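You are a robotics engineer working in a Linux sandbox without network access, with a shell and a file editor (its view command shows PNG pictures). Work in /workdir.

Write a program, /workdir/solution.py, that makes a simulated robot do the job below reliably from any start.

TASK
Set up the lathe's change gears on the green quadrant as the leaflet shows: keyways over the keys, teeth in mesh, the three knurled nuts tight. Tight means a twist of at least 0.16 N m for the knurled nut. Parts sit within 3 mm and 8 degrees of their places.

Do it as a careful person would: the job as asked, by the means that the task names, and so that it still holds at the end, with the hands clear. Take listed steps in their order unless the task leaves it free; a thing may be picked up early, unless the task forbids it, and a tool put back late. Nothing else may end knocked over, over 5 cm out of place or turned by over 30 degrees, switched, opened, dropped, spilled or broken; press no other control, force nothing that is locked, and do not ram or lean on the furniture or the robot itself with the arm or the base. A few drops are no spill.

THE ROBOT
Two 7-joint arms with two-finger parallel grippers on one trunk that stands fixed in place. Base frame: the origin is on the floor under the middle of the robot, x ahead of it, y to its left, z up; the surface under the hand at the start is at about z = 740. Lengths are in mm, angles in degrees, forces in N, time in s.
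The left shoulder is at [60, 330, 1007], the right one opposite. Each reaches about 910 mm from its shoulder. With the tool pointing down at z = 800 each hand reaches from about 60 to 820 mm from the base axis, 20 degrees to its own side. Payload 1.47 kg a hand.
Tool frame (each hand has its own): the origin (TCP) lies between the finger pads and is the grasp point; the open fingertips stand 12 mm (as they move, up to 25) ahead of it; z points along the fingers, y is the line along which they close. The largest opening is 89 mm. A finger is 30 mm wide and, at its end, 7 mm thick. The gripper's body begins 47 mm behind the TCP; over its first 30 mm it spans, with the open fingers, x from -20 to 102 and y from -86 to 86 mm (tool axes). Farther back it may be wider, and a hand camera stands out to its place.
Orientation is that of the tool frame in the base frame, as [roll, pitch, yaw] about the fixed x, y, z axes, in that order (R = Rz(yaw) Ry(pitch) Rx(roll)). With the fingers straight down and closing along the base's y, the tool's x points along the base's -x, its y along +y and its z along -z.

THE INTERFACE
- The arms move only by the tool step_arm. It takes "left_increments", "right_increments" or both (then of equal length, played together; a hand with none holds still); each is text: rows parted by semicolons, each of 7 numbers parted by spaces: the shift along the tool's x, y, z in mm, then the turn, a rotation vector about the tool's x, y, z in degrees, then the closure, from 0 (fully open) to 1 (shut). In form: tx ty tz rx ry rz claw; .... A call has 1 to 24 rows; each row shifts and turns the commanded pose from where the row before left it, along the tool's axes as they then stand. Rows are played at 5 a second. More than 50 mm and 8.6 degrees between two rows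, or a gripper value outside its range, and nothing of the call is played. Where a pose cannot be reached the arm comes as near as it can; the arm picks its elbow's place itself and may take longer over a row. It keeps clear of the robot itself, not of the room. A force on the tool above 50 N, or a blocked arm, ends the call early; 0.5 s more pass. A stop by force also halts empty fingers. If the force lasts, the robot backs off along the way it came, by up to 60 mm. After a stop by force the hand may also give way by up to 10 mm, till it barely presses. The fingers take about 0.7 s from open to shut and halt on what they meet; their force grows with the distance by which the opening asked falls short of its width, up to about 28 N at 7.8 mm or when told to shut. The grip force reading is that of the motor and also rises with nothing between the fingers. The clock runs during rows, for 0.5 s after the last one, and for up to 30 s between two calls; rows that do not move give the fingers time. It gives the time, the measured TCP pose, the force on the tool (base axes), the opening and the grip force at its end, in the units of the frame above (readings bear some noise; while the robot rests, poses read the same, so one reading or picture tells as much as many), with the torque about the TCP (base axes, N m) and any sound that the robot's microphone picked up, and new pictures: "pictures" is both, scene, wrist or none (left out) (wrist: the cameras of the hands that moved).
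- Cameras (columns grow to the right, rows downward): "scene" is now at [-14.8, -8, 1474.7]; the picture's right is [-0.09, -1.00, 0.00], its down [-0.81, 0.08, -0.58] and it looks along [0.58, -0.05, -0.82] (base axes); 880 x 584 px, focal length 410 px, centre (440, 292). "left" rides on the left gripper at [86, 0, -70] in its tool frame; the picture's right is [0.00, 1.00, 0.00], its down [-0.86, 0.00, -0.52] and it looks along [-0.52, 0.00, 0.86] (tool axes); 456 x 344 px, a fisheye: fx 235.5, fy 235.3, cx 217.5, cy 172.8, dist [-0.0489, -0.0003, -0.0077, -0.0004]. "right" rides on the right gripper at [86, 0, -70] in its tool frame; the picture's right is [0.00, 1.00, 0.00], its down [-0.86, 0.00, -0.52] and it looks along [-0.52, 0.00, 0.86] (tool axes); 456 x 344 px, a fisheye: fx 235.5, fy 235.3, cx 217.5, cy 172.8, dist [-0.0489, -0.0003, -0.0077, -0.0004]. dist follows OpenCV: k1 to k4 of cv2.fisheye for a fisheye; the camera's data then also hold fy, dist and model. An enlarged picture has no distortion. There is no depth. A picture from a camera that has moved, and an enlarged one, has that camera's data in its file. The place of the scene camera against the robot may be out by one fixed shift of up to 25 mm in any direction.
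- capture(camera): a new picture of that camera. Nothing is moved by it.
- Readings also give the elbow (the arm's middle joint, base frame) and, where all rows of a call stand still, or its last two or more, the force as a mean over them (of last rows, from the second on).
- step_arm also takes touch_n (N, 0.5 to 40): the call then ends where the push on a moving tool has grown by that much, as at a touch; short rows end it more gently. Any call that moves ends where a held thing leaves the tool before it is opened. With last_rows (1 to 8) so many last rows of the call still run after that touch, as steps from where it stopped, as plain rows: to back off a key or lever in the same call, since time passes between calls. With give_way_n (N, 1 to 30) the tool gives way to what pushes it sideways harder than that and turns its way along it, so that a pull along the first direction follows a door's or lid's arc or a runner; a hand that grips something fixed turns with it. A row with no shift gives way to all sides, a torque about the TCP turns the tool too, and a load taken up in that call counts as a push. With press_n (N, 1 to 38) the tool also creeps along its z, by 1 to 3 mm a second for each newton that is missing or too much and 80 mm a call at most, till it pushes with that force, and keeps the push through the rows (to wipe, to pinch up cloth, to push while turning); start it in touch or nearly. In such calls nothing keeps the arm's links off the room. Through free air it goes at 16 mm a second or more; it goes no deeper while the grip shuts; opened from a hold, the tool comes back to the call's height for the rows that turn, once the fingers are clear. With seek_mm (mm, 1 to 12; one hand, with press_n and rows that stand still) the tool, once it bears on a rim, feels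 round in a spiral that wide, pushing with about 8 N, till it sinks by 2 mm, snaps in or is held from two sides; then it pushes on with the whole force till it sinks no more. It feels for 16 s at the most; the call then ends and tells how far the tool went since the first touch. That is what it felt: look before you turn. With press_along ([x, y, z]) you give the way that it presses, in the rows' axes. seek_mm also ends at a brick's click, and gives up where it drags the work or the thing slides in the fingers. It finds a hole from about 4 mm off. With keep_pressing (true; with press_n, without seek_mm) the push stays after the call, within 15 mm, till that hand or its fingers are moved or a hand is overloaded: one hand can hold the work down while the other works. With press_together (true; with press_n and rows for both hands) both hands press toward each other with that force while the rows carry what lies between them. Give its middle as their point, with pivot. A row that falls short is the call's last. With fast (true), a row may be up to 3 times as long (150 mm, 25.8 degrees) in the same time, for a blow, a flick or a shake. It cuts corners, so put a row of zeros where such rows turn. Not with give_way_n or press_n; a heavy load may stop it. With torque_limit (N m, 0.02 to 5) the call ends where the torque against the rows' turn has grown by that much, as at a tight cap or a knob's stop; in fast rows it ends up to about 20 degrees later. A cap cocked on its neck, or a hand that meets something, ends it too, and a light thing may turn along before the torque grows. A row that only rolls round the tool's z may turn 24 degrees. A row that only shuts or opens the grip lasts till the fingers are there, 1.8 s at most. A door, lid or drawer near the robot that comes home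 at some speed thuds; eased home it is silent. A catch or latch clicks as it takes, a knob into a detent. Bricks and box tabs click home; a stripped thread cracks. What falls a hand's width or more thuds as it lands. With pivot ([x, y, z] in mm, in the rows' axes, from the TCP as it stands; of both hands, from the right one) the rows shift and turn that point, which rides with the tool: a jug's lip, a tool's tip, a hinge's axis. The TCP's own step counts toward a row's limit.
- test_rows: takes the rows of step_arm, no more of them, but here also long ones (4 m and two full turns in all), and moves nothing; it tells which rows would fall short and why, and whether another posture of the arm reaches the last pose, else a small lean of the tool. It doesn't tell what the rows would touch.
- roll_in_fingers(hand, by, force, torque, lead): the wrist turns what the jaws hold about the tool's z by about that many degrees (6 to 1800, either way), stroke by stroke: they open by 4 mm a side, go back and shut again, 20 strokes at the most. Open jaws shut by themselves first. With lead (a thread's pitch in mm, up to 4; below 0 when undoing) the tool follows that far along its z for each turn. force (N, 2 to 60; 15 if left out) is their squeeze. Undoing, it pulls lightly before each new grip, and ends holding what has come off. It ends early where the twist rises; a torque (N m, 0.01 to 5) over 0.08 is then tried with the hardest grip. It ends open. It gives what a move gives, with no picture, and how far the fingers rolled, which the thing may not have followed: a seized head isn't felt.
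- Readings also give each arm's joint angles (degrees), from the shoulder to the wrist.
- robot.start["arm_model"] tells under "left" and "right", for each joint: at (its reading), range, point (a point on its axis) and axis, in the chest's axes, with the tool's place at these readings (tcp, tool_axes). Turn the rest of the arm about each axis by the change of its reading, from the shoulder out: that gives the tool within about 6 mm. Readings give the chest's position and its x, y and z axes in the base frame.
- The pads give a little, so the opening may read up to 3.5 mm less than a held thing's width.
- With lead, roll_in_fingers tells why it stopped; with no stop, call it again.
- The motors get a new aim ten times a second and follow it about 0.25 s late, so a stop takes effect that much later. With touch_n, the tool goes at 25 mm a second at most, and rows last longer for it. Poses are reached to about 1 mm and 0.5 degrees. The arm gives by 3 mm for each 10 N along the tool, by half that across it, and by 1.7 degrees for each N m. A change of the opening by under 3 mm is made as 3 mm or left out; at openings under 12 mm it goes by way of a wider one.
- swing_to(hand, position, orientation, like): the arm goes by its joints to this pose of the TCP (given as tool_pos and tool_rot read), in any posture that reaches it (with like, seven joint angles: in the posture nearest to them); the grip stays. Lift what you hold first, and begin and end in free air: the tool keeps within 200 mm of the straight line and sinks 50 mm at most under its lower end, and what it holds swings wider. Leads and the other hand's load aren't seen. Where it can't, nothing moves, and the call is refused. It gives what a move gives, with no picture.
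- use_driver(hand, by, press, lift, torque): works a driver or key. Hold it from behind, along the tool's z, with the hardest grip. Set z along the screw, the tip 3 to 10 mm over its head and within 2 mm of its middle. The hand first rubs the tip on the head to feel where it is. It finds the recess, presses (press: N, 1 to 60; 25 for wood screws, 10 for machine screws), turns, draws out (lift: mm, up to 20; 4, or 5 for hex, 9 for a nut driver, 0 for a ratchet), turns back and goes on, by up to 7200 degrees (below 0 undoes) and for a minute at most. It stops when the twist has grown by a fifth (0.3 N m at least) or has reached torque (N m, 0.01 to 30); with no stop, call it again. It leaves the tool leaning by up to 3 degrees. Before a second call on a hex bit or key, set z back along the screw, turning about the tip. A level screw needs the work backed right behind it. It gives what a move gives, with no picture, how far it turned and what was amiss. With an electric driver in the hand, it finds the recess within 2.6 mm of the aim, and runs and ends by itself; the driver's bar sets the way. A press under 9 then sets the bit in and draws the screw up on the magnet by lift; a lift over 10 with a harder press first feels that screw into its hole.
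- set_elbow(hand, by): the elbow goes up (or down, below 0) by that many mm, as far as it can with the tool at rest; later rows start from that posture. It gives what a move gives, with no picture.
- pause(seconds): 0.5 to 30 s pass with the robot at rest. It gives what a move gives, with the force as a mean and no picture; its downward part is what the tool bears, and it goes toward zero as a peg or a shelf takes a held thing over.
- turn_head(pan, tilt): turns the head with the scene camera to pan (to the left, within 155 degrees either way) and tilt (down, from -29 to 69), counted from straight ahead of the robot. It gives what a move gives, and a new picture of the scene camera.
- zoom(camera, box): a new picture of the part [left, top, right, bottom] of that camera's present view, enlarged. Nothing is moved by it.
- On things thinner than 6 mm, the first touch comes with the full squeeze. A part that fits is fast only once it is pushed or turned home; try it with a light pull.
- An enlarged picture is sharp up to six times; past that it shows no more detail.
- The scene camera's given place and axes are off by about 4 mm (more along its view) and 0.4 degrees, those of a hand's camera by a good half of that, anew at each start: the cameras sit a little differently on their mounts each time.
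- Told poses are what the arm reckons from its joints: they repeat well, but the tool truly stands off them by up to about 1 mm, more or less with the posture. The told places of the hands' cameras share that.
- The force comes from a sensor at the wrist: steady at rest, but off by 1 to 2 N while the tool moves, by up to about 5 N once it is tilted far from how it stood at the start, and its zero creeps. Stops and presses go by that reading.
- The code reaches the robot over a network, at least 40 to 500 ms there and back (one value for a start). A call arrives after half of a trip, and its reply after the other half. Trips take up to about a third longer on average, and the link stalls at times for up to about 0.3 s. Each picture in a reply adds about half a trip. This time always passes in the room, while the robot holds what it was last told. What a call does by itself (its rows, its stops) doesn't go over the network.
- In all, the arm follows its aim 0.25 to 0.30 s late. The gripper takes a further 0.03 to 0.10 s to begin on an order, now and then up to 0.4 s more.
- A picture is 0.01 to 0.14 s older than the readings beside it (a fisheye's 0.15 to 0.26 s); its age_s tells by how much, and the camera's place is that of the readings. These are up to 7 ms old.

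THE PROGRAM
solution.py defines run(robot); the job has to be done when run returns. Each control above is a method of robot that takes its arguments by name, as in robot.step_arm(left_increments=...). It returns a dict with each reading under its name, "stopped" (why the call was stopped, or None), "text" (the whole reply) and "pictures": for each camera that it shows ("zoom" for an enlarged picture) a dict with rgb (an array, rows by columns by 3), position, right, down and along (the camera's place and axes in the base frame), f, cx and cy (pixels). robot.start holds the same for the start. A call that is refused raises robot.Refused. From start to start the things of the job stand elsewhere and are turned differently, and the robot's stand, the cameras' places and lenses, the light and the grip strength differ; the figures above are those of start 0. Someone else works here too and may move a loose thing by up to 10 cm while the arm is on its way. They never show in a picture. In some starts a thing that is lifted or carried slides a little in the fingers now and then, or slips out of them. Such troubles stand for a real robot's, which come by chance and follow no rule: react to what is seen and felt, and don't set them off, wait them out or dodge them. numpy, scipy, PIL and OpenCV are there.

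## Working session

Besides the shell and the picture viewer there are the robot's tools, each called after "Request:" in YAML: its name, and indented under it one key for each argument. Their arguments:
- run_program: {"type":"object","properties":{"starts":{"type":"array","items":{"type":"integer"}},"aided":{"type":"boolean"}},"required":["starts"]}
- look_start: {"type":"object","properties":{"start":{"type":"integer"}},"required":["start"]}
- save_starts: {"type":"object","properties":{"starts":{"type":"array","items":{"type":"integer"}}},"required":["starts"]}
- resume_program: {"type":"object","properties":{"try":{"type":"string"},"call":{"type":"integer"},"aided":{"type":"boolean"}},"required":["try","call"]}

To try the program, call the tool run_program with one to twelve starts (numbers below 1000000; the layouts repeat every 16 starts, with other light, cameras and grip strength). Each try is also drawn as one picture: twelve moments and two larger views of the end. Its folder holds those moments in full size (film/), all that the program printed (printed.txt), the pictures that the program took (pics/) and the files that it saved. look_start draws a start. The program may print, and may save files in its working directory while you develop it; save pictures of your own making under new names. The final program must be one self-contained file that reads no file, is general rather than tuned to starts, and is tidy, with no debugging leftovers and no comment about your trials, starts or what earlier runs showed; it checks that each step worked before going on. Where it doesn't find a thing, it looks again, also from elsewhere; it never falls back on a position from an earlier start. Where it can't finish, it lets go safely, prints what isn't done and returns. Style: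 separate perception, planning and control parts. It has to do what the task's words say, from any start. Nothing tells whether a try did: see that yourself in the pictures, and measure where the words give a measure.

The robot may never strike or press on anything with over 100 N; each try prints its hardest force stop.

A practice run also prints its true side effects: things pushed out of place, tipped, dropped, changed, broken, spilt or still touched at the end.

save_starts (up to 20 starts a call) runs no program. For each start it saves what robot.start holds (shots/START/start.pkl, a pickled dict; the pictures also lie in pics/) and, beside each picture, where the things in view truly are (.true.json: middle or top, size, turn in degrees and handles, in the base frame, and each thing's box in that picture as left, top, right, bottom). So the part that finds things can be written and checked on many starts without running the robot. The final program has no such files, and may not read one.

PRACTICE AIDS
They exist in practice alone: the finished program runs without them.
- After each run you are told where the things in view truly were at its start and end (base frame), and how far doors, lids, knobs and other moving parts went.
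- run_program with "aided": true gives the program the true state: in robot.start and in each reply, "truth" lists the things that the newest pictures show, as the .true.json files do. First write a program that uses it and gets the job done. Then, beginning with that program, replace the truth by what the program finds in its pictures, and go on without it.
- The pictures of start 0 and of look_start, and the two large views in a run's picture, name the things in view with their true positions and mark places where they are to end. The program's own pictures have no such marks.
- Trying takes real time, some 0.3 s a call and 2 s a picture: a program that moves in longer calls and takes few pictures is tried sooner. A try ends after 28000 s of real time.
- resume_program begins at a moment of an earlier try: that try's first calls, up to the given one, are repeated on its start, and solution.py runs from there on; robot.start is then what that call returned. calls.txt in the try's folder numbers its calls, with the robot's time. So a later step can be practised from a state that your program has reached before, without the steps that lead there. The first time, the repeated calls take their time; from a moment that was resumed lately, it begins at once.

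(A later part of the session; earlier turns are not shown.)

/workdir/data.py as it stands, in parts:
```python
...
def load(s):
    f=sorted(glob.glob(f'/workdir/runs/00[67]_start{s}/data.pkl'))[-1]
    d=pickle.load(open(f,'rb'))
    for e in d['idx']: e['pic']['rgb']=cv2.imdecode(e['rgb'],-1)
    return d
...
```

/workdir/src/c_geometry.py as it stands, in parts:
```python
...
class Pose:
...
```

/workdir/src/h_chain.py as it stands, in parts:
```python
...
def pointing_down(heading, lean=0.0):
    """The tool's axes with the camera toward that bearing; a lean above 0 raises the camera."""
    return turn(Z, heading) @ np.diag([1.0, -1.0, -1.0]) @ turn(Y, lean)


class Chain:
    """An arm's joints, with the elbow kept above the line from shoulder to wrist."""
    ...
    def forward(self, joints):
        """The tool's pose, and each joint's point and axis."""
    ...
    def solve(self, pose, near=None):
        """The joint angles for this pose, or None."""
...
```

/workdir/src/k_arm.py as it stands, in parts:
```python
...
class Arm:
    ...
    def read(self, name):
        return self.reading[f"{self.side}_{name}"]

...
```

```bash
cd /workdir && cat > t18.py <<'EOF'
exec(open('lib.py').read())
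st=pickle.load(open('shots/4/start.pkl','rb')); c=Chain(st,'right'); print(st['right_joint angles'],st['right_elbow'])
def dist(q,pole):
    _,P,_=c.forward(q); pts=np.concatenate([np.linspace(a,b,20) for a,b in zip(P,P[1:])]); return np.linalg.norm(pts[:,:2]-pole,axis=1).min(),P[3]
def sol(pose,j3):
    q=c.solve(pose)
    for j in np.linspace(0,j3,6): q[2]=j; q=c.solve(pose,q)
    return q
for pole in ((159,-495),(140,-460),(185,-545)):
    print('pole',pole)
    for name,pose,j3 in (('blocked',Pose(np.array([488.7,-322.6,985.9]),pointing_down(28.6)),-35),('free',Pose(np.array([656.4,-213.9,841.4]),pointing_down(270)),-36),('park',Pose(np.array([400,-380,1060.]),pointing_down(90)),0),('park',Pose(np.array([400,-380,1060.]),pointing_down(90)),15),('nut',Pose(np.array([493,-353,830.]),pointing_down(180)),0),('nut',Pose(np.array([493,-353,830.]),pointing_down(180)),-10),('nut',Pose(np.array([493,-353,830.]),pointing_down(180)),15),('lean',Pose(np.array([493,-293,780.]),pointing_down(90,57)),0),('lean',Pose(np.array([493,-293,780.]),pointing_down(90,57)),30)):
        q=sol(pose,j3); print('  ',name,j3,q.round(),*dist(q,pole))
for s in range(16):
    st=pickle.load(open(f'shots/{s}/start.pkl','rb')); print(s,st['right_elbow'],st['right_joint angles'][2],st['left_elbow'],st['left_joint angles'][2])
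EOF
python3 t18.py
```

```text
[35.2, -28.8, -16.5, 125.1, -7.9, 82.8, -158.3] [-11.2, -398.1, 1288.1]
pole (159, -495)
   blocked -35 [ 38. -10. -35. 123.  -7.  66. -22.] 141.79045641515623 [  70.2  -360.35 1302.8 ]
   free -36 [ 39.  39. -36.  90.  26.  59.  86.] 192.36998206580984 [ 249.83 -216.19 1206.02]
   park 0 [ -8. -26.   0. 127.  -0.  80. -98.] 148.82760954913607 [ -22.61 -317.82 1292.54]
   park 15 [ -28.  -28.   15.  127.    7.   80. -105.] 171.31985622999542 [ -14.54 -275.8  1289.87]
   nut 0 [ -3.   6.   0. 135.   0.  39. 177.] 159.5476077859777 [ 141.11 -334.3  1293.26]
   nut -10 [  7.   6. -10. 135.   2.  39. 176.] 164.17253168531377 [ 141.01 -329.29 1293.32]
   nut 15 [-18.   6.  15. 135.  -2.  39. 179.] 152.45698119621625 [ 140.57 -341.93 1293.19]
   lean 0 [ -19.   29.    0.  123.   58.   69. -152.] 124.83049467356273 [ 239.57 -390.43 1236.54]
   lean 30 [ -47.   33.   30.  124.   45.   58. -144.] 49.67153977312822 [ 214.45 -456.29 1227.86]
pole (140, -460)
   blocked -35 [ 38. -10. -35. 123.  -7.  66. -22.] 105.44146552181368 [  70.2  -360.35 1302.8 ]
   free -36 [ 39.  39. -36.  90.  26.  59.  86.] 152.5909892490379 [ 249.83 -216.19 1206.02]
   park 0 [ -8. -26.   0. 127.  -0.  80. -98.] 116.99450109634977 [ -22.61 -317.82 1292.54]
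   park 15 [ -28.  -28.   15.  127.    7.   80. -105.] 142.1649113244715 [ -14.54 -275.8  1289.87]
   nut 0 [ -3.   6.   0. 135.   0.  39. 177.] 125.70912052391039 [ 141.11 -334.3  1293.26]
   nut -10 [  7.   6. -10. 135.   2.  39. 176.] 130.68250703399875 [ 141.01 -329.29 1293.32]
   nut 15 [-18.   6.  15. 135.  -2.  39. 179.] 118.07502771250671 [ 140.57 -341.93 1293.19]
   lean 0 [ -19.   29.    0.  123.   58.   69. -152.] 97.79158901290587 [ 239.57 -390.43 1236.54]
   lean 30 [ -47.   33.   30.  124.   45.   58. -144.] 30.668138809256394 [ 214.45 -456.29 1227.86]
pole (185, -545)
   blocked -35 [ 38. -10. -35. 123.  -7.  66. -22.] 193.9178591285482 [  70.2  -360.35 1302.8 ]
   free -36 [ 39.  39. -36.  90.  26.  59.  86.] 248.64635529200905 [ 249.83 -216.19 1206.02]
   park 0 [ -8. -26.   0. 127.  -0.  80. -98.] 194.49107599618168 [ -22.61 -317.82 1292.54]
   park 15 [ -28.  -28.   15.  127.    7.   80. -105.] 213.64705360605103 [ -14.54 -275.8  1289.87]
   nut 0 [ -3.   6.   0. 135.   0.  39. 177.] 208.0952830904051 [ 141.11 -334.3  1293.26]
   nut -10 [  7.   6. -10. 135.   2.  39. 176.] 212.3567241016452 [ 141.01 -329.29 1293.32]
   nut 15 [-18.   6.  15. 135.  -2.  39. 179.] 201.56345193316065 [ 140.57 -341.93 1293.19]
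   lean 0 [ -19.   29.    0.  123.   58.   69. -152.] 163.90771061659478 [ 239.57 -390.43 1236.54]
   lean 30 [ -47.   33.   30.  124.   45.   58. -144.] 92.9533710873695 [ 214.45 -456.29 1227.86]
0 [103.0, -220.0, 1280.0] 67.3 [77.2, 329.9, 1304.0] -12.7
1 [67.9, -243.0, 1290.9] 49.7 [161.0, 276.8, 1282.0] 19.7
2 [48.9, -367.9, 1302.1] -20.5 [73.9, 345.1, 1303.9] -23.0
3 [-1.9, -390.0, 1292.2] -15.7 [62.9, 343.1, 1304.0] -13.2
4 [-11.2, -398.1, 1288.1] -16.5 [124.9, 286.9, 1294.0] 9.8
5 [30.9, -375.1, 1300.0] -17.1 [37.0, 362.1, 1301.9] -7.5
6 [31.9, -370.9, 1301.0] -21.4 [43.9, 401.0, 1295.8] -22.5
7 [21.0, -356.0, 1301.1] -5.9 [59.0, 347.1, 1304.0] -13.4
8 [73.1, -264.1, 1296.9] 40.6 [112.3, 294.9, 1297.9] 7.4
9 [-17.0, -466.9, 1260.1] -28.8 [129.2, 284.9, 1292.9] 13.5
10 [-5.9, -410.0, 1286.2] -20.6 [60.9, 325.9, 1305.1] 3.5
11 [18.9, -206.1, 1274.0] 40.3 [128.0, 284.9, 1292.9] 13.2
12 [17.1, -177.0, 1258.1] 43.7 [83.8, 315.1, 1303.0] 2.7
13 [-7.1, -460.9, 1266.2] -23.5 [49.9, 358.1, 1303.0] -11.0
14 [41.1, -223.9, 1285.2] 42.7 [57.9, 327.9, 1305.1] 2.6
15 [33.8, -170.0, 1256.1] 54.9 [58.9, 346.0, 1304.2] -13.1
```

```bash
cd /workdir && cat > show.sh <<'EOF'
#!/bin/bash
# show.sh run from to
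awk "/^STEP $2 /{p=1} /^STEP $3 /{p=0} p" /workdir/runs/$1/log.txt | sed -E "s/stopped in row ([0-9]+) \((right|left) hand\): the force on the tool changed.*/TOUCH\1/; s/'give_way_n': 1//; s/'(touch|press)_n': /\1/; s/, \}/}/; s/^    //; s/ +/ /g; s/'by.*lead': 1.25//" | cut -c1-${4:-150}
EOF
chmod +x show.sh; ./show.sh 017_start1 4 5 | sed -n '36,52p' | grep -v "F \[-\?0\.., -\?0\.., -\?0\..\]"; ./show.sh 017_start1 5 10 | grep -E "touch|press|roll|STEP" | grep -v "touch5"
```

```text
 on_stud 0.9s f033_on [ 538.8 -164.5 788.4] h187.5 t2.6 q0.68 TRUE d[ 0.1 -0.5 -0.6] h188 t2
#207 404 r 12r{press20} [ 539.3 -163.4 819.8] h179.9 t0.5 F [-2.0, -0.8, 20.9] Mz 0.0 w 20.4 j3 23 j7 -152 
#208 408 r 12r{press30} [ 538.8 -163.6 806.2] h179.8 t0.9 F [0.5, 0.4, 25.7] Mz 0.0 w 16.4 j3 23 j7 -151 
 on_stud 0.9s f034_on [ 538.7 -164.7 771. ] h192.8 t1.4 q0.61 TRUE d[-0.2 0.2 0. ] h193 t1
 plan_mount 0.1s ('[ 538.8 -164.8 797.8] h282.8 t0.0', array([ 0. , 0. , 21.8]), 3.5, 2)
STEP 5 27-tooth iron gear on stud 2 call 232
#250 494 l 8r{touch3} [ 540.7 -119.1 810.8] h269.4 t0.1 F [0.0, -0.1, 0.2] Mz -0.01 w 58.0 j3 -1 j7 -48 TOUCH7
#251 497 l 12r{press7} [ 540.7 -119.2 810.7] h269.4 t0.1 F [0.3, -0.1, 4.8] Mz 0.0 w 58.0 j3 -1 j7 -48 
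#252 500 l 12r{press1} [ 540.4 -118.9 810.7] h269.4 t0.1 F [0.2, 0.0, 0.1] Mz -0.01 w 58.0 j3 -1 j7 -48 
#261 515 l 7r{touch3} [ 540.5 -118.4 825.9] h179.8 t0.1 F [0.2, 0.1, 1.0] Mz 0.0 w 22.4 j3 16 j7 -130 TOUCH5
#262 518 l 12r{press20} [ 540.8 -120.2 820.7] h180.0 t0.5 F [-0.5, 0.0, 20.0] Mz -0.01 w 22.8 j3 16 j7 -130 
#263 521 l 12r{press30} [ 540.7 -120.6 810.2] h180.0 t0.8 F [0.1, 0.0, 26.7] Mz 0.0 w 20.4 j3 16 j7 -130 
#264 524 l 12r{press38} [ 540.9 -120.9 806.3] h180.1 t0.5 F [1.5, -1.4, 37.8] Mz -0.01 w 20.8 j3 16 j7 -130 
#265 525 l 12r{press1} [ 540.8 -117.8 807. ] h180.4 t0.7 F [0.1, 0.1, 0.7] Mz 0.0 w 23.2 j3 16 j7 -129 stopped in row 4 (left hand): the held thing le
STEP 6 collar on stud 1 call 272
#291 575 r 8r{touch3} [539.3 -77.1 813.2] h272.2 t0.1 F [0.4, -0.6, -0.2] Mz 0.0 w 25.2 j3 -41 j7 98 TOUCH8
STEP 7 20-tooth white gear on stud 2 call 299
#314 621 r 9r{touch3} [ 539.3 -120.4 809.6] h269.6 t0.2 F [0.3, -0.4, -0.4] Mz 0.0 w 44.0 j3 -16 j7 108 TOUCH9
STEP 8 24-tooth blue gear on stud 3 call 322
#337 671 r 8r{touch3} [ 538.8 -164.2 810.6] h277.2 t0.3 F [0.1, 0.2, 0.7] Mz -0.01 w 52.0 j3 -8 j7 99 TOUCH7
#338 674 r 12r{press7} [ 540.3 -164.1 801.4] h277.2 t0.4 F [0.2, 0.2, 5.8] Mz 0.0 w 52.0 j3 -8 j7 99 
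#339 677 r 12r{press1} [ 539.2 -164.5 801.5] h277.2 t0.0 F [-0.2, 0.1, 0.8] Mz 0.0 w 52.0 j3 -8 j7 99 
STEP 9 knurled nut on stud 1 call 346
#360 714 r 5r{touch3} [540.3 -76.3 827.5] h180.0 t0.1 F [-0.1, -0.2, -0.4] Mz -0.02 w 24.8 j3 35 j7 -138 TOUCH4
#361 718 r 14r{press4} [539.5 -77.2 827. ] h70.0 t0.6 F [0.6, 0.7, 4.1] Mz 0.02 w 24.8 j3 16 j7 -37 
#362 720 r 12r{press1} [539.5 -77.1 827. ] h69.7 t0.5 F [0.1, 0.4, -0.2] Mz 0.01 w 24.8 j3 16 j7 -36 
#372 754 r roll_in_fingers{} [539.4 -77. 824.7] h0.1 t0.4 F [0.2, -0.1, -0.3] Mz 0.0 w 36.0 j3 -7 j7 25 360.0 
#374 782 r roll_in_fingers{} [539.9 -77.6 823.6] h359.6 t0.4 F [-0.1, 0.3, -0.3] Mz 0.0 w 36.0 j3 -1 j7 27 360.0 
#376 811 r roll_in_fingers{} [540.8 -76.8 824.6] h359.1 t0.5 F [-0.3, 0.1, -0.6] Mz 0.0 w 37.2 j3 -1 j7 28 360.0 
#378 840 r roll_in_fingers{} [539.3 -76.9 824.7] h359.3 t0.3 F [-0.2, -0.2, -0.6] Mz 0.0 w 37.2 j3 -1 j7 28 360.0 
#380 869 r roll_in_fingers{} [539.3 -76.9 824.7] h359.1 t0.3 F [-0.1, 0.0, -0.4] Mz -0.01 w 37.2 j3 -2 j7 28 360.0 
#382 885 r roll_in_fingers{} [539.7 -76.6 825.5] h285.7 t0.3 F [-0.1, 0.2, -0.3] Mz 0.0 w 37.6 j3 -13 j7 97 112.0 the twist at the wrist rose to the t
```

```bash
cd /workdir && ls && wc -l src/*.py hooks.py && cat build.sh && cat ed.py
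```

```text
__pycache__
build.sh
collect1.py
data.py
dev.py
ed.py
hooks.py
lib.py
mos.py
my
pics
pk.py
runs
shapes0.py
sheet.py
shots
show.sh
solution.py
src
start0
t1.py
t10.py
t11.py
t12.py
t13.py
t14.py
t15.py
t16.py
t17.py
t18.py
t2.py
t3.py
t4.py
t5.py
t6.py
t7.py
t8.py
t9.py
tr.py
   15 src/a_head.py
   26 src/b_measures.py
   96 src/c_geometry.py
  277 src/d_fit.py
  134 src/e_shapes.py
  248 src/f_bench.py
  123 src/g_close.py
   73 src/h_chain.py
   92 src/i_room.py
  225 src/j_grasp.py
  140 src/k_arm.py
  376 src/l_job.py
   70 hooks.py
 1895 total
#!/bin/bash
cd /workdir; cat src/*.py > solution.py
[ "$1" = final ] || cat hooks.py >> solution.py
python3 -c "import solution" && (python3 -m pyflakes solution.py 2>/dev/null | head); wc -l solution.py
def sub(f,a,b,n=1):
    f='/workdir/src/'+f if '/' not in f else f
    s=open(f).read(); assert s.count(a)==n or (n==0 and s.count(a)),(f,a,s.count(a)); open(f,'w').write(s.replace(a,b))
def between(f,a,b,new):
    f='/workdir/src/'+f; s=open(f).read(); i=s.index(a); j=s.index(b,i) if b else len(s); open(f,'w').write(s[:i]+new+s[j:])
```

```bash
cd /workdir && cat src/k_arm.py
```

```text
# ======================================================================================================
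# Control: one arm
# ======================================================================================================

class Setback(Exception):
    """Something didn't go as planned."""


class Arm:
    """An arm with its gripper and camera."""
    MOST_ROWS, STILL = 24, (0,) * 6
    GUARD = 5.0  # the force that ends a move near other things

    def __init__(self, robot, side):
        self.robot, self.side, self.reading = robot, side, robot.start
        self.chain = Chain(robot.start, side)
        self.lens = robot.start["pictures"][side]
        self.mount = self.pose.inverse() @ told_camera(self.lens)
        self.camera_error = Pose(np.zeros(3))
        self.closure = 0.0
        self.grasp = None  # while the fingers hold a part
        outward = math.copysign(1, self.chain.points[0][1])
        self.home = Pose(np.array([400, 380 * outward, 1060.0]), pointing_down(-90 * outward))

    def read(self, name):
        return self.reading[f"{self.side}_{name}"]

    @property
    def pose(self):
        rot = Rotation.from_euler("xyz", self.read("tool_rot"), degrees=True).as_matrix()
        return Pose(np.array(self.read("tool_pos"), float), rot)

    @property
    def joints(self):
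        return np.array(self.read("joint angles"), float)

    @property
    def opening(self):
        return self.read("grip_width")

    @property
    def held(self):
        """The part in the fingers, in the base frame."""
        return self.grasp.held.moved(self.pose)

    def call(self, control, **arguments):
        """Calls one of the robot's controls; gives the reason why it ended early, or None."""
        try:
            self.reading = getattr(self.robot, control)(**arguments)
        except self.robot.Refused as refusal:
            raise Setback(f"the robot refused a move ({refusal})") from refusal
        return self.reading["stopped"]

    def play(self, steps, **options):
        for first in range(0, len(steps), self.MOST_ROWS):
            rows = [" ".join(f"{v:.4f}" for v in (*step, self.closure)) for step in steps[first:first + self.MOST_ROWS]]
            stopped = self.call("step_arm", **{f"{self.side}_increments": ";".join(rows)}, **options)
            if stopped:
                return stopped
        return None

    def move(self, *stops, step=30.0, **options):
        """Goes through the poses on straight lines; gives the reason why it ended early, or None."""
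        steps, at = [], self.pose
        for stop in stops:
            shift, swing = stop.p - at.p, turn_vector(at.R.T @ stop.R)
            count = math.ceil(max(np.linalg.norm(shift) / step, np.linalg.norm(swing) / 8.3, 1e-3))
            steps += [(*(shift @ at.R @ turn_by(swing * k / count) / count), *(swing / count)) for k in range(count)]
            at = stop
        return self.play(steps + [self.STILL] * 2, **options)

    def go(self, *stops, **options):
        """A move that has to arrive."""
        stopped = self.move(*stops, **options)
        if stopped or np.linalg.norm(self.pose.p - stops[-1].p) > 8:
            raise Setback(f"the {self.side} hand didn't get where it was sent ({stopped or 'it fell short'})")

    def swing(self, pose):
        """Goes by the joints to a pose in free air, with the elbow up."""
        joints = self.chain.solve(pose)
        like = {} if joints is None else {"like": joints.tolist()}
        angles = Rotation.from_matrix(pose.R).as_euler("xyz", degrees=True)
        self.call("swing_to", hand=self.side, position=pose.p.tolist(), orientation=angles.tolist(), **like)

    def come_over(self, room, goal):
        """Goes over everything to the point from which the way to the goal is straight down."""
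        points = carried_points(self.opening, self.grasp and self.grasp.held)
        route = plan_route(self.chain, self.joints, room, self.pose, goal, points)
        if route is None:
            raise Setback(f"no route was found for the {self.side} hand")
        self.go(*route[1:-1])

    def travel(self, room, goal, guarded=False):
        self.come_over(room, goal)
        if np.linalg.norm(goal.p - self.pose.p) > 3:
            self.go(goal, **({"step": 5, "touch_n": self.GUARD} if guarded else {}))

    def grip(self, opening):
        closure = float(np.clip(1 - opening / FULL_OPENING, 0, 1))
        if closure != self.closure:
            self.closure = closure
            self.play([self.STILL])

    def press(self, force, steps=(STILL,) * 12, **options):
        """Pushes along the fingers with that force, giving way to the sides."""
        return self.play(steps, press_n=force, give_way_n=1, **options)

    def ease_off(self):
        for _ in range(3):
            if abs(np.dot(self.read("wrist_force"), self.pose.axis)) > 3:
                self.press(1)

    def withdraw(self, opening, room):
        """Lets go, and lifts the hand straight out from among the things."""
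        self.grasp = None
        self.ease_off()
        self.grip(opening)
        height = room.travel_height(self.pose, carried_points(opening))
        self.go(self.pose.shifted(np.clip(height - self.pose.p[2], 5, LIFT) * Z), step=12)
        if abs(self.joints[2]) > 12 and self.chain.reaches(self.pose):
            self.swing(self.pose)

    def look(self, point, span, in_tool=False):
        """An enlarged view of what lies within the span of a point; in the base frame or in the tool's."""
        ray = (self.pose @ self.mount).local(point)
        angle = math.atan2(math.hypot(*ray[:2]), ray[2])
        lens, size = self.lens, np.array(self.lens["rgb"].shape[1::-1])
        middle = [lens["cx"], lens["cy"]] + lens["f"] * angle * (1 + lens["dist"][0] * angle ** 2) * unit(ray[:2])
        half = size * np.clip(lens["f"] * span / np.linalg.norm(ray) / size[1], 1 / 12, 1 / 2)
        picture = enlarge(self.robot, self.side, np.clip(middle, half, size - half) + [-half, half])
        tool = Pose(np.zeros(3)) if in_tool else told_camera(picture) @ self.mount.inverse()
        fingers = [(tool @ Pose(np.array([0, side * (self.opening / 2 + 7), fingertip(self.opening) - 30])),
                    np.array([FINGER_HALF_WIDTH + 0.5, 6.5, 30.5])) for side in (1, -1)]
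        return View.of(picture, tool @ self.mount @ self.camera_error, fingers)


def enlarge(robot, camera, corners):
    return robot.zoom(camera=camera, box=np.ravel(corners).tolist())["pictures"]["zoom"]
```

```bash
cd /workdir && cat src/l_job.py
```

```text
# ======================================================================================================
# Control: the job
# ======================================================================================================

HEAD_POSES = ((-3, 52), (25, 50), (-30, 50), (0, 36))
STEREO = ((30, -60, 80), (30, 60, 80))  # where a thing lies in the tool's frame for two close views of it
OVERVIEW = ((20, 0, 150),)
ATTEMPTS = 8


class Job:
    def __init__(self, robot):
        self.robot = robot
        self.arms = {side: Arm(robot, side) for side in ("left", "right")}
        self.bench = self.board_as_seen = None
        self.ruled_out = []  # sightings that a close look didn't bear out

    def work(self):
        for arm in self.arms.values():
            arm.swing(arm.home)
        self.find_bench()
        self.calibrate()
        self.survey()
        for step in STEPS:
            self.do(step)
        self.check_train()

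    def do(self, step):
        for attempt in range(ATTEMPTS):
            try:
                stud = self.bench.studs[step.stud].p
                if attempt and self.find_on_stud(self.take_arm(stud, stud), step):
                    return self.finish(self.take_arm(stud, stud), step)
                return self.finish(self.bring(step), step)
            except Setback as setback:
                print(f"{step}: {setback}")
                self.survey()
        raise Setback(f"the {step} failed {ATTEMPTS} times")

    # ---- the arms

    def room(self, without=None):
        return Room(self.bench.heights(without))

    def take_arm(self, place, stud):
        """The arm for work between these two places; the other goes out of its way."""
        side = choose_side({side: arm.chain for side, arm in self.arms.items()}, place, stud)
        self.park(*(arm for arm in self.arms.values() if arm.side != side))
        return self.arms[side]

    def park(self, *arms):
        for arm in arms:
            if arm.grasp:
                self.set_aside(arm)
            if np.linalg.norm(arm.pose.p - arm.home.p) > 5:
                arm.come_over(self.room(), arm.home)
                arm.swing(arm.home)
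                arm.grip(FULL_OPENING)

    def look_at(self, arm, point, span, spots=STEREO, heading=180.0, margin=12):
        """Views of a point with that arm's camera, one for each spot."""
        room, views = self.room(), []
        poses = plan_looks(arm.chain, room, point, spots, heading, margin)
        if poses is None:
            raise Setback("no place was found to look from")
        for pose in sorted(poses, key=lambda pose: np.linalg.norm(pose.p - arm.pose.p)):
            arm.travel(room, pose)
            views.append(arm.look(point, span))
        return views

    # ---- finding things

    def find_bench(self):
        for pan, tilt in HEAD_POSES:
            self.board_as_seen = find_board(View.of(self.robot.turn_head(pan=pan, tilt=tilt)["pictures"]["scene"]))
            if self.board_as_seen:
                self.bench = Bench(Pose(np.r_[self.board_as_seen.p[:2], BOARD_TOP], turn(Z, self.board_as_seen.heading)))
                return
        raise Setback("the board with the quadrant isn't in sight")

    def photograph(self, wide=False):
        """A sharp view of the bench from the head, with the arms out of the way."""
        self.park(*self.arms.values())
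        whole, tiles = View.of(self.robot.capture(camera="scene")["pictures"]["scene"]), []
        for spot in itertools.product((-100, 120, 340)[:3 if wide else 2], (0, -240, 240, -480, 480)[:5 if wide else 3]):
            corners = whole.project(self.board_as_seen.apply(rectangle((130, 140), 0, spot)))
            corners = np.clip([corners.min(0), corners.max(0)], 0, whole.rgb.shape[1::-1])
            if np.all(corners[1] - corners[0] > 30):
                tiles.append(View.of(enlarge(self.robot, "scene", corners)))
        view = stitch(whole, tiles)
        self.board_as_seen = fit_board(view, self.board_as_seen).pose
        return view

    def study(self, view):
        """Notes the table and the loose parts; the board's known place takes out the head camera's error."""
        view = view.moved(self.bench.board @ self.board_as_seen.inverse())
        self.bench.map_table(view)
        self.bench.loose = []
        self.note(view)

    def note(self, view):
        """Adds the parts in the view, of each kind as many as are still missing."""
        missing = [step.kind for step in STEPS if step not in self.bench.done]
        for part in self.bench.loose:
            missing.remove(part.kind)
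        for part in find_parts(view, self.bench, list(dict.fromkeys(missing))):
            known = [other for other in self.ruled_out if other.kind is part.kind] + self.bench.loose
            if part.kind in missing and all(np.linalg.norm(part.middle - other.middle) > 10 for other in known):
                missing.remove(part.kind)
                self.bench.loose.append(part)

    def survey(self, wide=False):
        self.study(self.photograph(wide))

    def sweep(self, kind):
        """Looks over the bench with the hands' cameras, which see behind what hides a part from the head."""
        for y, x in itertools.product((-300, -150, 0, 150, 300), (-100, 30, 160)):
            place = self.bench.board.apply((x, y, 0))
            if not self.bench.parts(kind):
                self.note(*self.look_at(self.take_arm(place, place), place, 100, OVERVIEW))

    def calibrate(self):
        """Finds how each hand's camera sits, and where the board truly is, by the outer gears on their pegs."""
        bench, view, spots, places = self.bench, self.photograph(), [], []
        for arm in self.arms.values():
            self.park(*(other for other in self.arms.values() if other is not arm))
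            self.study(view)
            gears = [part for part in bench.loose if part.kind.teeth and bench.peg_under(part.middle) is not None]
            for part in sorted(gears, key=lambda part: np.linalg.norm(part.middle - arm.home.p)):
                spot, place = bench.peg_under(part.middle), self.calibrate_on(arm, part)
                if place is not None:
                    spots, places = spots + [spot], places + [place]
                    bench.place_board(board_through(spots, places, bench.board.heading))
                    break
            else:
                raise Setback(f"no gear could be made out with the {arm.side} camera")

    def calibrate_on(self, arm, part):
        """Sets the camera's error from views all round a gear; gives the gear's place, or None if they disagree."""
        sightings, reach = [], 36
        for heading, spots in ((180, OVERVIEW), (180, STEREO), (90, [(10, 0, 75)]), (270, [(10, 0, 75)])):
            for view in self.look_at(arm, part.middle, part.kind.shape.radius + reach, spots, heading, 36):
                fit = fit_landmark(part, view, reach)
                if fit.quality < LEAST_QUALITY:
                    return None
                sightings.append((view, fit.pose))
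            part, reach = Part(part.kind, Pose(np.r_[fit.pose.p[:2], PEG_SEAT], turn(Z, fit.pose.heading))), 12
        error, landmark, miss = fit_camera(part.kind, sightings)
        if miss > 1.0:
            return None
        arm.camera_error = error
        return landmark.p

    def choose_part(self, step):
        for look in (lambda: None, self.survey, lambda: self.survey(wide=True), lambda: self.sweep(step.kind)):
            look()
            stud = self.bench.studs[step.stud].p
            if self.bench.parts(step.kind):
                return min(self.bench.parts(step.kind), key=lambda part: np.linalg.norm(part.middle - stud))
        self.ruled_out.clear()
        raise Setback("no such part is in sight")

    def examine(self, arm, sighting):
        """The loose part as two close views show it."""
        bench, kind = self.bench, sighting.kind
        views = self.look_at(arm, sighting.middle, kind.shape.radius + 26)
        part = inspect(kind, views, sighting.middle, bench.floors(sighting.middle, 22), others=bench.stacks())
        if part is None or bench.is_fixture(part):
            self.ruled_out.append(sighting)
            raise Setback("the part isn't where it was seen")
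        bench.loose.remove(min(bench.parts(kind), key=lambda other: np.linalg.norm(other.middle - part.middle)))
        bench.loose.append(part)
        return part

    def find_on_stud(self, arm, step):
        """The step's part, if two close views show it on its stud."""
        stud = self.bench.studs[step.stud]
        views = self.look_at(arm, stud.p + 22 * Z, max(step.kind.shape.radius + 6, 24))
        return fit_on_stud(step, stud, views, self.bench.stacks())

    # ---- fetching a part

    def bring(self, step):
        """Fetches a part, sets it upright if need be, and puts it on its stud; gives the arm that did it."""
        bench, part = self.bench, self.choose_part(step)
        for shifts in range(5):
            seat = entry_seat(bench, step, wanted_heading(bench, step))
            arm = self.take_arm(part.middle, seat.p)
            part = self.examine(arm, part)
            room = self.room(part)
            mount = part.upright and plan_mount(arm.chain, room, part, seat)
            if mount:
                self.pick_up(arm, part, mount[0])
                self.put_on(arm, step, mount[1])
                return arm
            shift = plan_shift(arm.chain, room, part, free_spots(bench, room, part.middle), shifts > 0)
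            if shift is None:
                raise Setback("the fingers have no room to take the part")
            self.pick_up(arm, part, shift[0])
            part = self.put_down(arm, shift[1])
        raise Setback("the part won't stand upright")

    def take(self, arm, room, grasp):
        """Closes the fingers on a part."""
        arm.grip(grasp.opening)
        arm.travel(room, grasp.pose, guarded=True)
        arm.grip(0)
        if abs(arm.opening - grasp.width) > 2.5:
            arm.withdraw(max(grasp.opening, arm.opening + 4), room)
            raise Setback("the fingers didn't close on the part")

    def pick_up(self, arm, part, grasp):
        self.take(arm, self.room(), grasp)
        arm.grasp = grasp
        self.bench.loose.remove(part)
        arm.go(arm.pose.shifted(15 * Z), step=6)
        self.check_held(arm)

    @staticmethod
    def check_held(arm):
        if arm.opening < arm.grasp.width - 7:
            arm.grasp = None
            raise Setback("the part slipped out of the fingers")

    def put_down(self, arm, pose):
        """Sets the held part down with the tool at that pose; gives the part as it is let go."""
        room = self.room()
        arm.come_over(room, pose)
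        self.check_held(arm)
        arm.move(pose, step=4, touch_n=3)
        part = arm.held
        self.bench.loose.append(Part(part.kind, part.pose, doubt=SURVEY_DOUBT))
        arm.withdraw(arm.grasp.width + 20, self.room())
        return self.bench.loose[-1]

    def set_aside(self, arm):
        """Sets down on the table whatever the fingers still hold."""
        if arm.opening < 10:
            arm.grasp = None
            return
        room, lean = self.room(), math.degrees(math.asin(arm.pose.R[2, 0]))
        pose = plan_put_down(arm.chain, room, arm.grasp, free_spots(self.bench, room, arm.pose.p), lean, arm.pose)
        if pose is None:
            raise Setback("no free place was found for the part")
        self.put_down(arm, pose)

    # ---- work at a stud

    def sight(self, arm, step, seat):
        """Measures, from beside the stud, how the part sits in the fingers and where the stud is."""
        bench, held = self.bench, arm.grasp.held
        arm.travel(self.room(), sight_pose(seat @ held.pose.inverse(), held))
        self.check_held(arm)
        fit = fit_held(held, arm.look(arm.held.middle, held.kind.shape.radius + 9, in_tool=True))
        if fit.quality < 0.25 or fit.pose.tilt < 165:
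            raise Setback("the part has shifted in the fingers")
        arm.grasp.held = straightened(Part(held.kind, fit.pose), within=2)
        stud, stack = bench.studs[step.stud], bench.stack(step.stud)
        others = bench.stacks(but=step.stud) + [(held.kind.shape, arm.held.pose)]
        fit = fit_stack(stack, stud, [arm.look(stud.p + 22 * Z, 24)], others)
        if fit.quality < 0.25:
            raise Setback("the stud can't be made out")
        bench.place_stud(step.stud, Pose(fit.pose.p, turn(Z, fit.pose.heading)))

    def put_on(self, arm, step, seat):
        """Lowers the held part onto its stud and lets it go there."""
        for _ in range(3):
            self.sight(arm, step, seat)
            seat = entry_seat(self.bench, step, self.bench.studs[step.stud].heading if step.kind.is_ring else seat.heading)
            tool = seat @ arm.grasp.held.pose.inverse()
            over = tool.shifted((STUD_TOP + 4 - seat.p[2]) * Z)
            arm.go(over.shifted(10 * Z), over, step=15)
            arm.move(tool.shifted(-Z), step=3, touch_n=3)
            if arm.held.pose.p[2] > seat.p[2] + 0.7:
                arm.press(7)
            self.check_held(arm)
            if arm.held.pose.p[2] < (STUD_TOP + 1.5 if step.kind is NUT else STUD_TOP - 4):
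                if step.kind is NUT:
                    self.start_thread(arm)
                return arm.withdraw(arm.grasp.opening, self.room())
            arm.ease_off()
            arm.go(arm.pose.shifted(15 * Z), step=5)
        raise Setback("the part won't go onto the stud")

    @staticmethod
    def start_thread(arm):
        count = math.ceil(FIRST_TURN / 8)
        arm.press(4, [(0, 0, 0, 0, 0, FIRST_TURN / count)] * count, pivot=arm.grasp.held.middle.tolist())

    def finish(self, arm, step):
        """Looks at the part on its stud and works on it, till it sits as the leaflet shows."""
        bench, tight = self.bench, False
        for _ in range(7):
            part = self.find_on_stud(arm, step)
            if part is None:
                raise Setback("the part isn't on its stud")
            heading, down = wanted_heading(bench, step), part.pose.p[2] < step.foot + 1.2
            if step.kind is NUT and not (tight and down):
                tight = self.tighten(arm, part)
            elif step.kind is not NUT and abs(wrap(part.pose.heading - heading)) > 3:
                self.turn_key(arm, part, heading)
            elif not down:
                self.press_home(arm, part, step) if step.kind.is_ring else self.turn_key(arm, part, heading)
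            else:
                heading = bench.studs[step.stud].heading if step.kind is NUT else part.pose.heading
                bench.place_stud(step.stud, Pose(np.r_[part.pose.p[:2], QUADRANT_TOP], turn(Z, heading)))
                return bench.done.append(step)
        raise Setback("the part won't come to sit right")

    def turn_key(self, arm, part, heading):
        """Takes the part on its stud again and turns it to that heading."""
        room = self.room()
        mount = plan_mount(arm.chain, room, part, Pose(part.pose.p, turn(Z, heading)), across=(0,))
        if mount is None:
            raise Setback("the fingers have no room to turn the part")
        grasp, seat = mount
        self.take(arm, room, grasp)
        arm.move(seat @ grasp.held.pose.inverse(), torque_limit=0.3)
        arm.press(6)
        arm.withdraw(grasp.opening, room)

    def come_astride(self, arm, part, height, opening):
        """Lowers the fingertips to that height on either side of the part's stud, with the key between them."""
        pose = plan_astride(arm.chain, part.pose.p, self.bench.board.heading, height, opening)
        if pose is None:
            raise Setback("the hand doesn't reach the stud")
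        arm.grip(opening)
        arm.come_over(self.room(), pose.shifted(max(0, part.pose.p[2] + part.kind.shape.height + 4 - height) * Z))
        return pose

    def press_home(self, arm, part, step):
        """Pushes a gear or collar down its bush with the fingertips."""
        opening, thickness = 22 if part.kind.teeth else 20, part.kind.shape.height
        pose = self.come_astride(arm, part, part.pose.p[2] + thickness - 3, opening)
        arm.move(pose, step=3, touch_n=3)
        for force in (20, 30, 38, 38):
            stopped = arm.press(force)
            if stopped or arm.pose.p[2] - fingertip(opening) - thickness < step.foot + 0.7:
                break
        arm.withdraw(opening + 8, self.room())

    def tighten(self, arm, part):
        """Screws the nut down; tells whether the twist rose to the tightening torque."""
        opening, stopped = NUT.width + 9, None
        pose = self.come_astride(arm, part, NUT_GRIP_HEIGHT, opening)
        for _ in range(12):
            arm.go(Pose(pose.p, pointing_down(arm.pose.heading)), step=5, touch_n=arm.GUARD)
            stopped = arm.call("roll_in_fingers", hand=arm.side, by=360, torque=TIGHTENING_TORQUE, lead=THREAD_PITCH)
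            arm.closure = 1 - arm.opening / FULL_OPENING
            if stopped:
                break
        arm.withdraw(max(opening, arm.opening), self.room())
        return "torque" in (stopped or "")

    def check_train(self):
        """Looks at the finished studs once more."""
        bench = self.bench
        for index, stud in enumerate(bench.studs):
            views = self.look_at(self.take_arm(bench.board.p, stud.p), stud.p + 22 * Z, 34)
            fit = fit_stack(bench.stack(index), stud, views, bench.stacks(but=index))
            off = wrap(fit.pose.heading - bench.board.heading - DRAWN_KEYS[index])
            if fit.quality < LEAST_QUALITY or abs(off) > 8:
                print(f"Not done: the parts on stud {index + 1} don't sit as the leaflet shows.")


def run(robot):
    job = Job(robot)
    try:
        job.work()
    except Setback as setback:
        left = [str(step) for step in STEPS if not job.bench or step not in job.bench.done]
        print(f"Stopped: {setback}. Not done: {', '.join(left) or 'the last check'}.")
    if job.bench:
        job.park(*job.arms.values())
```

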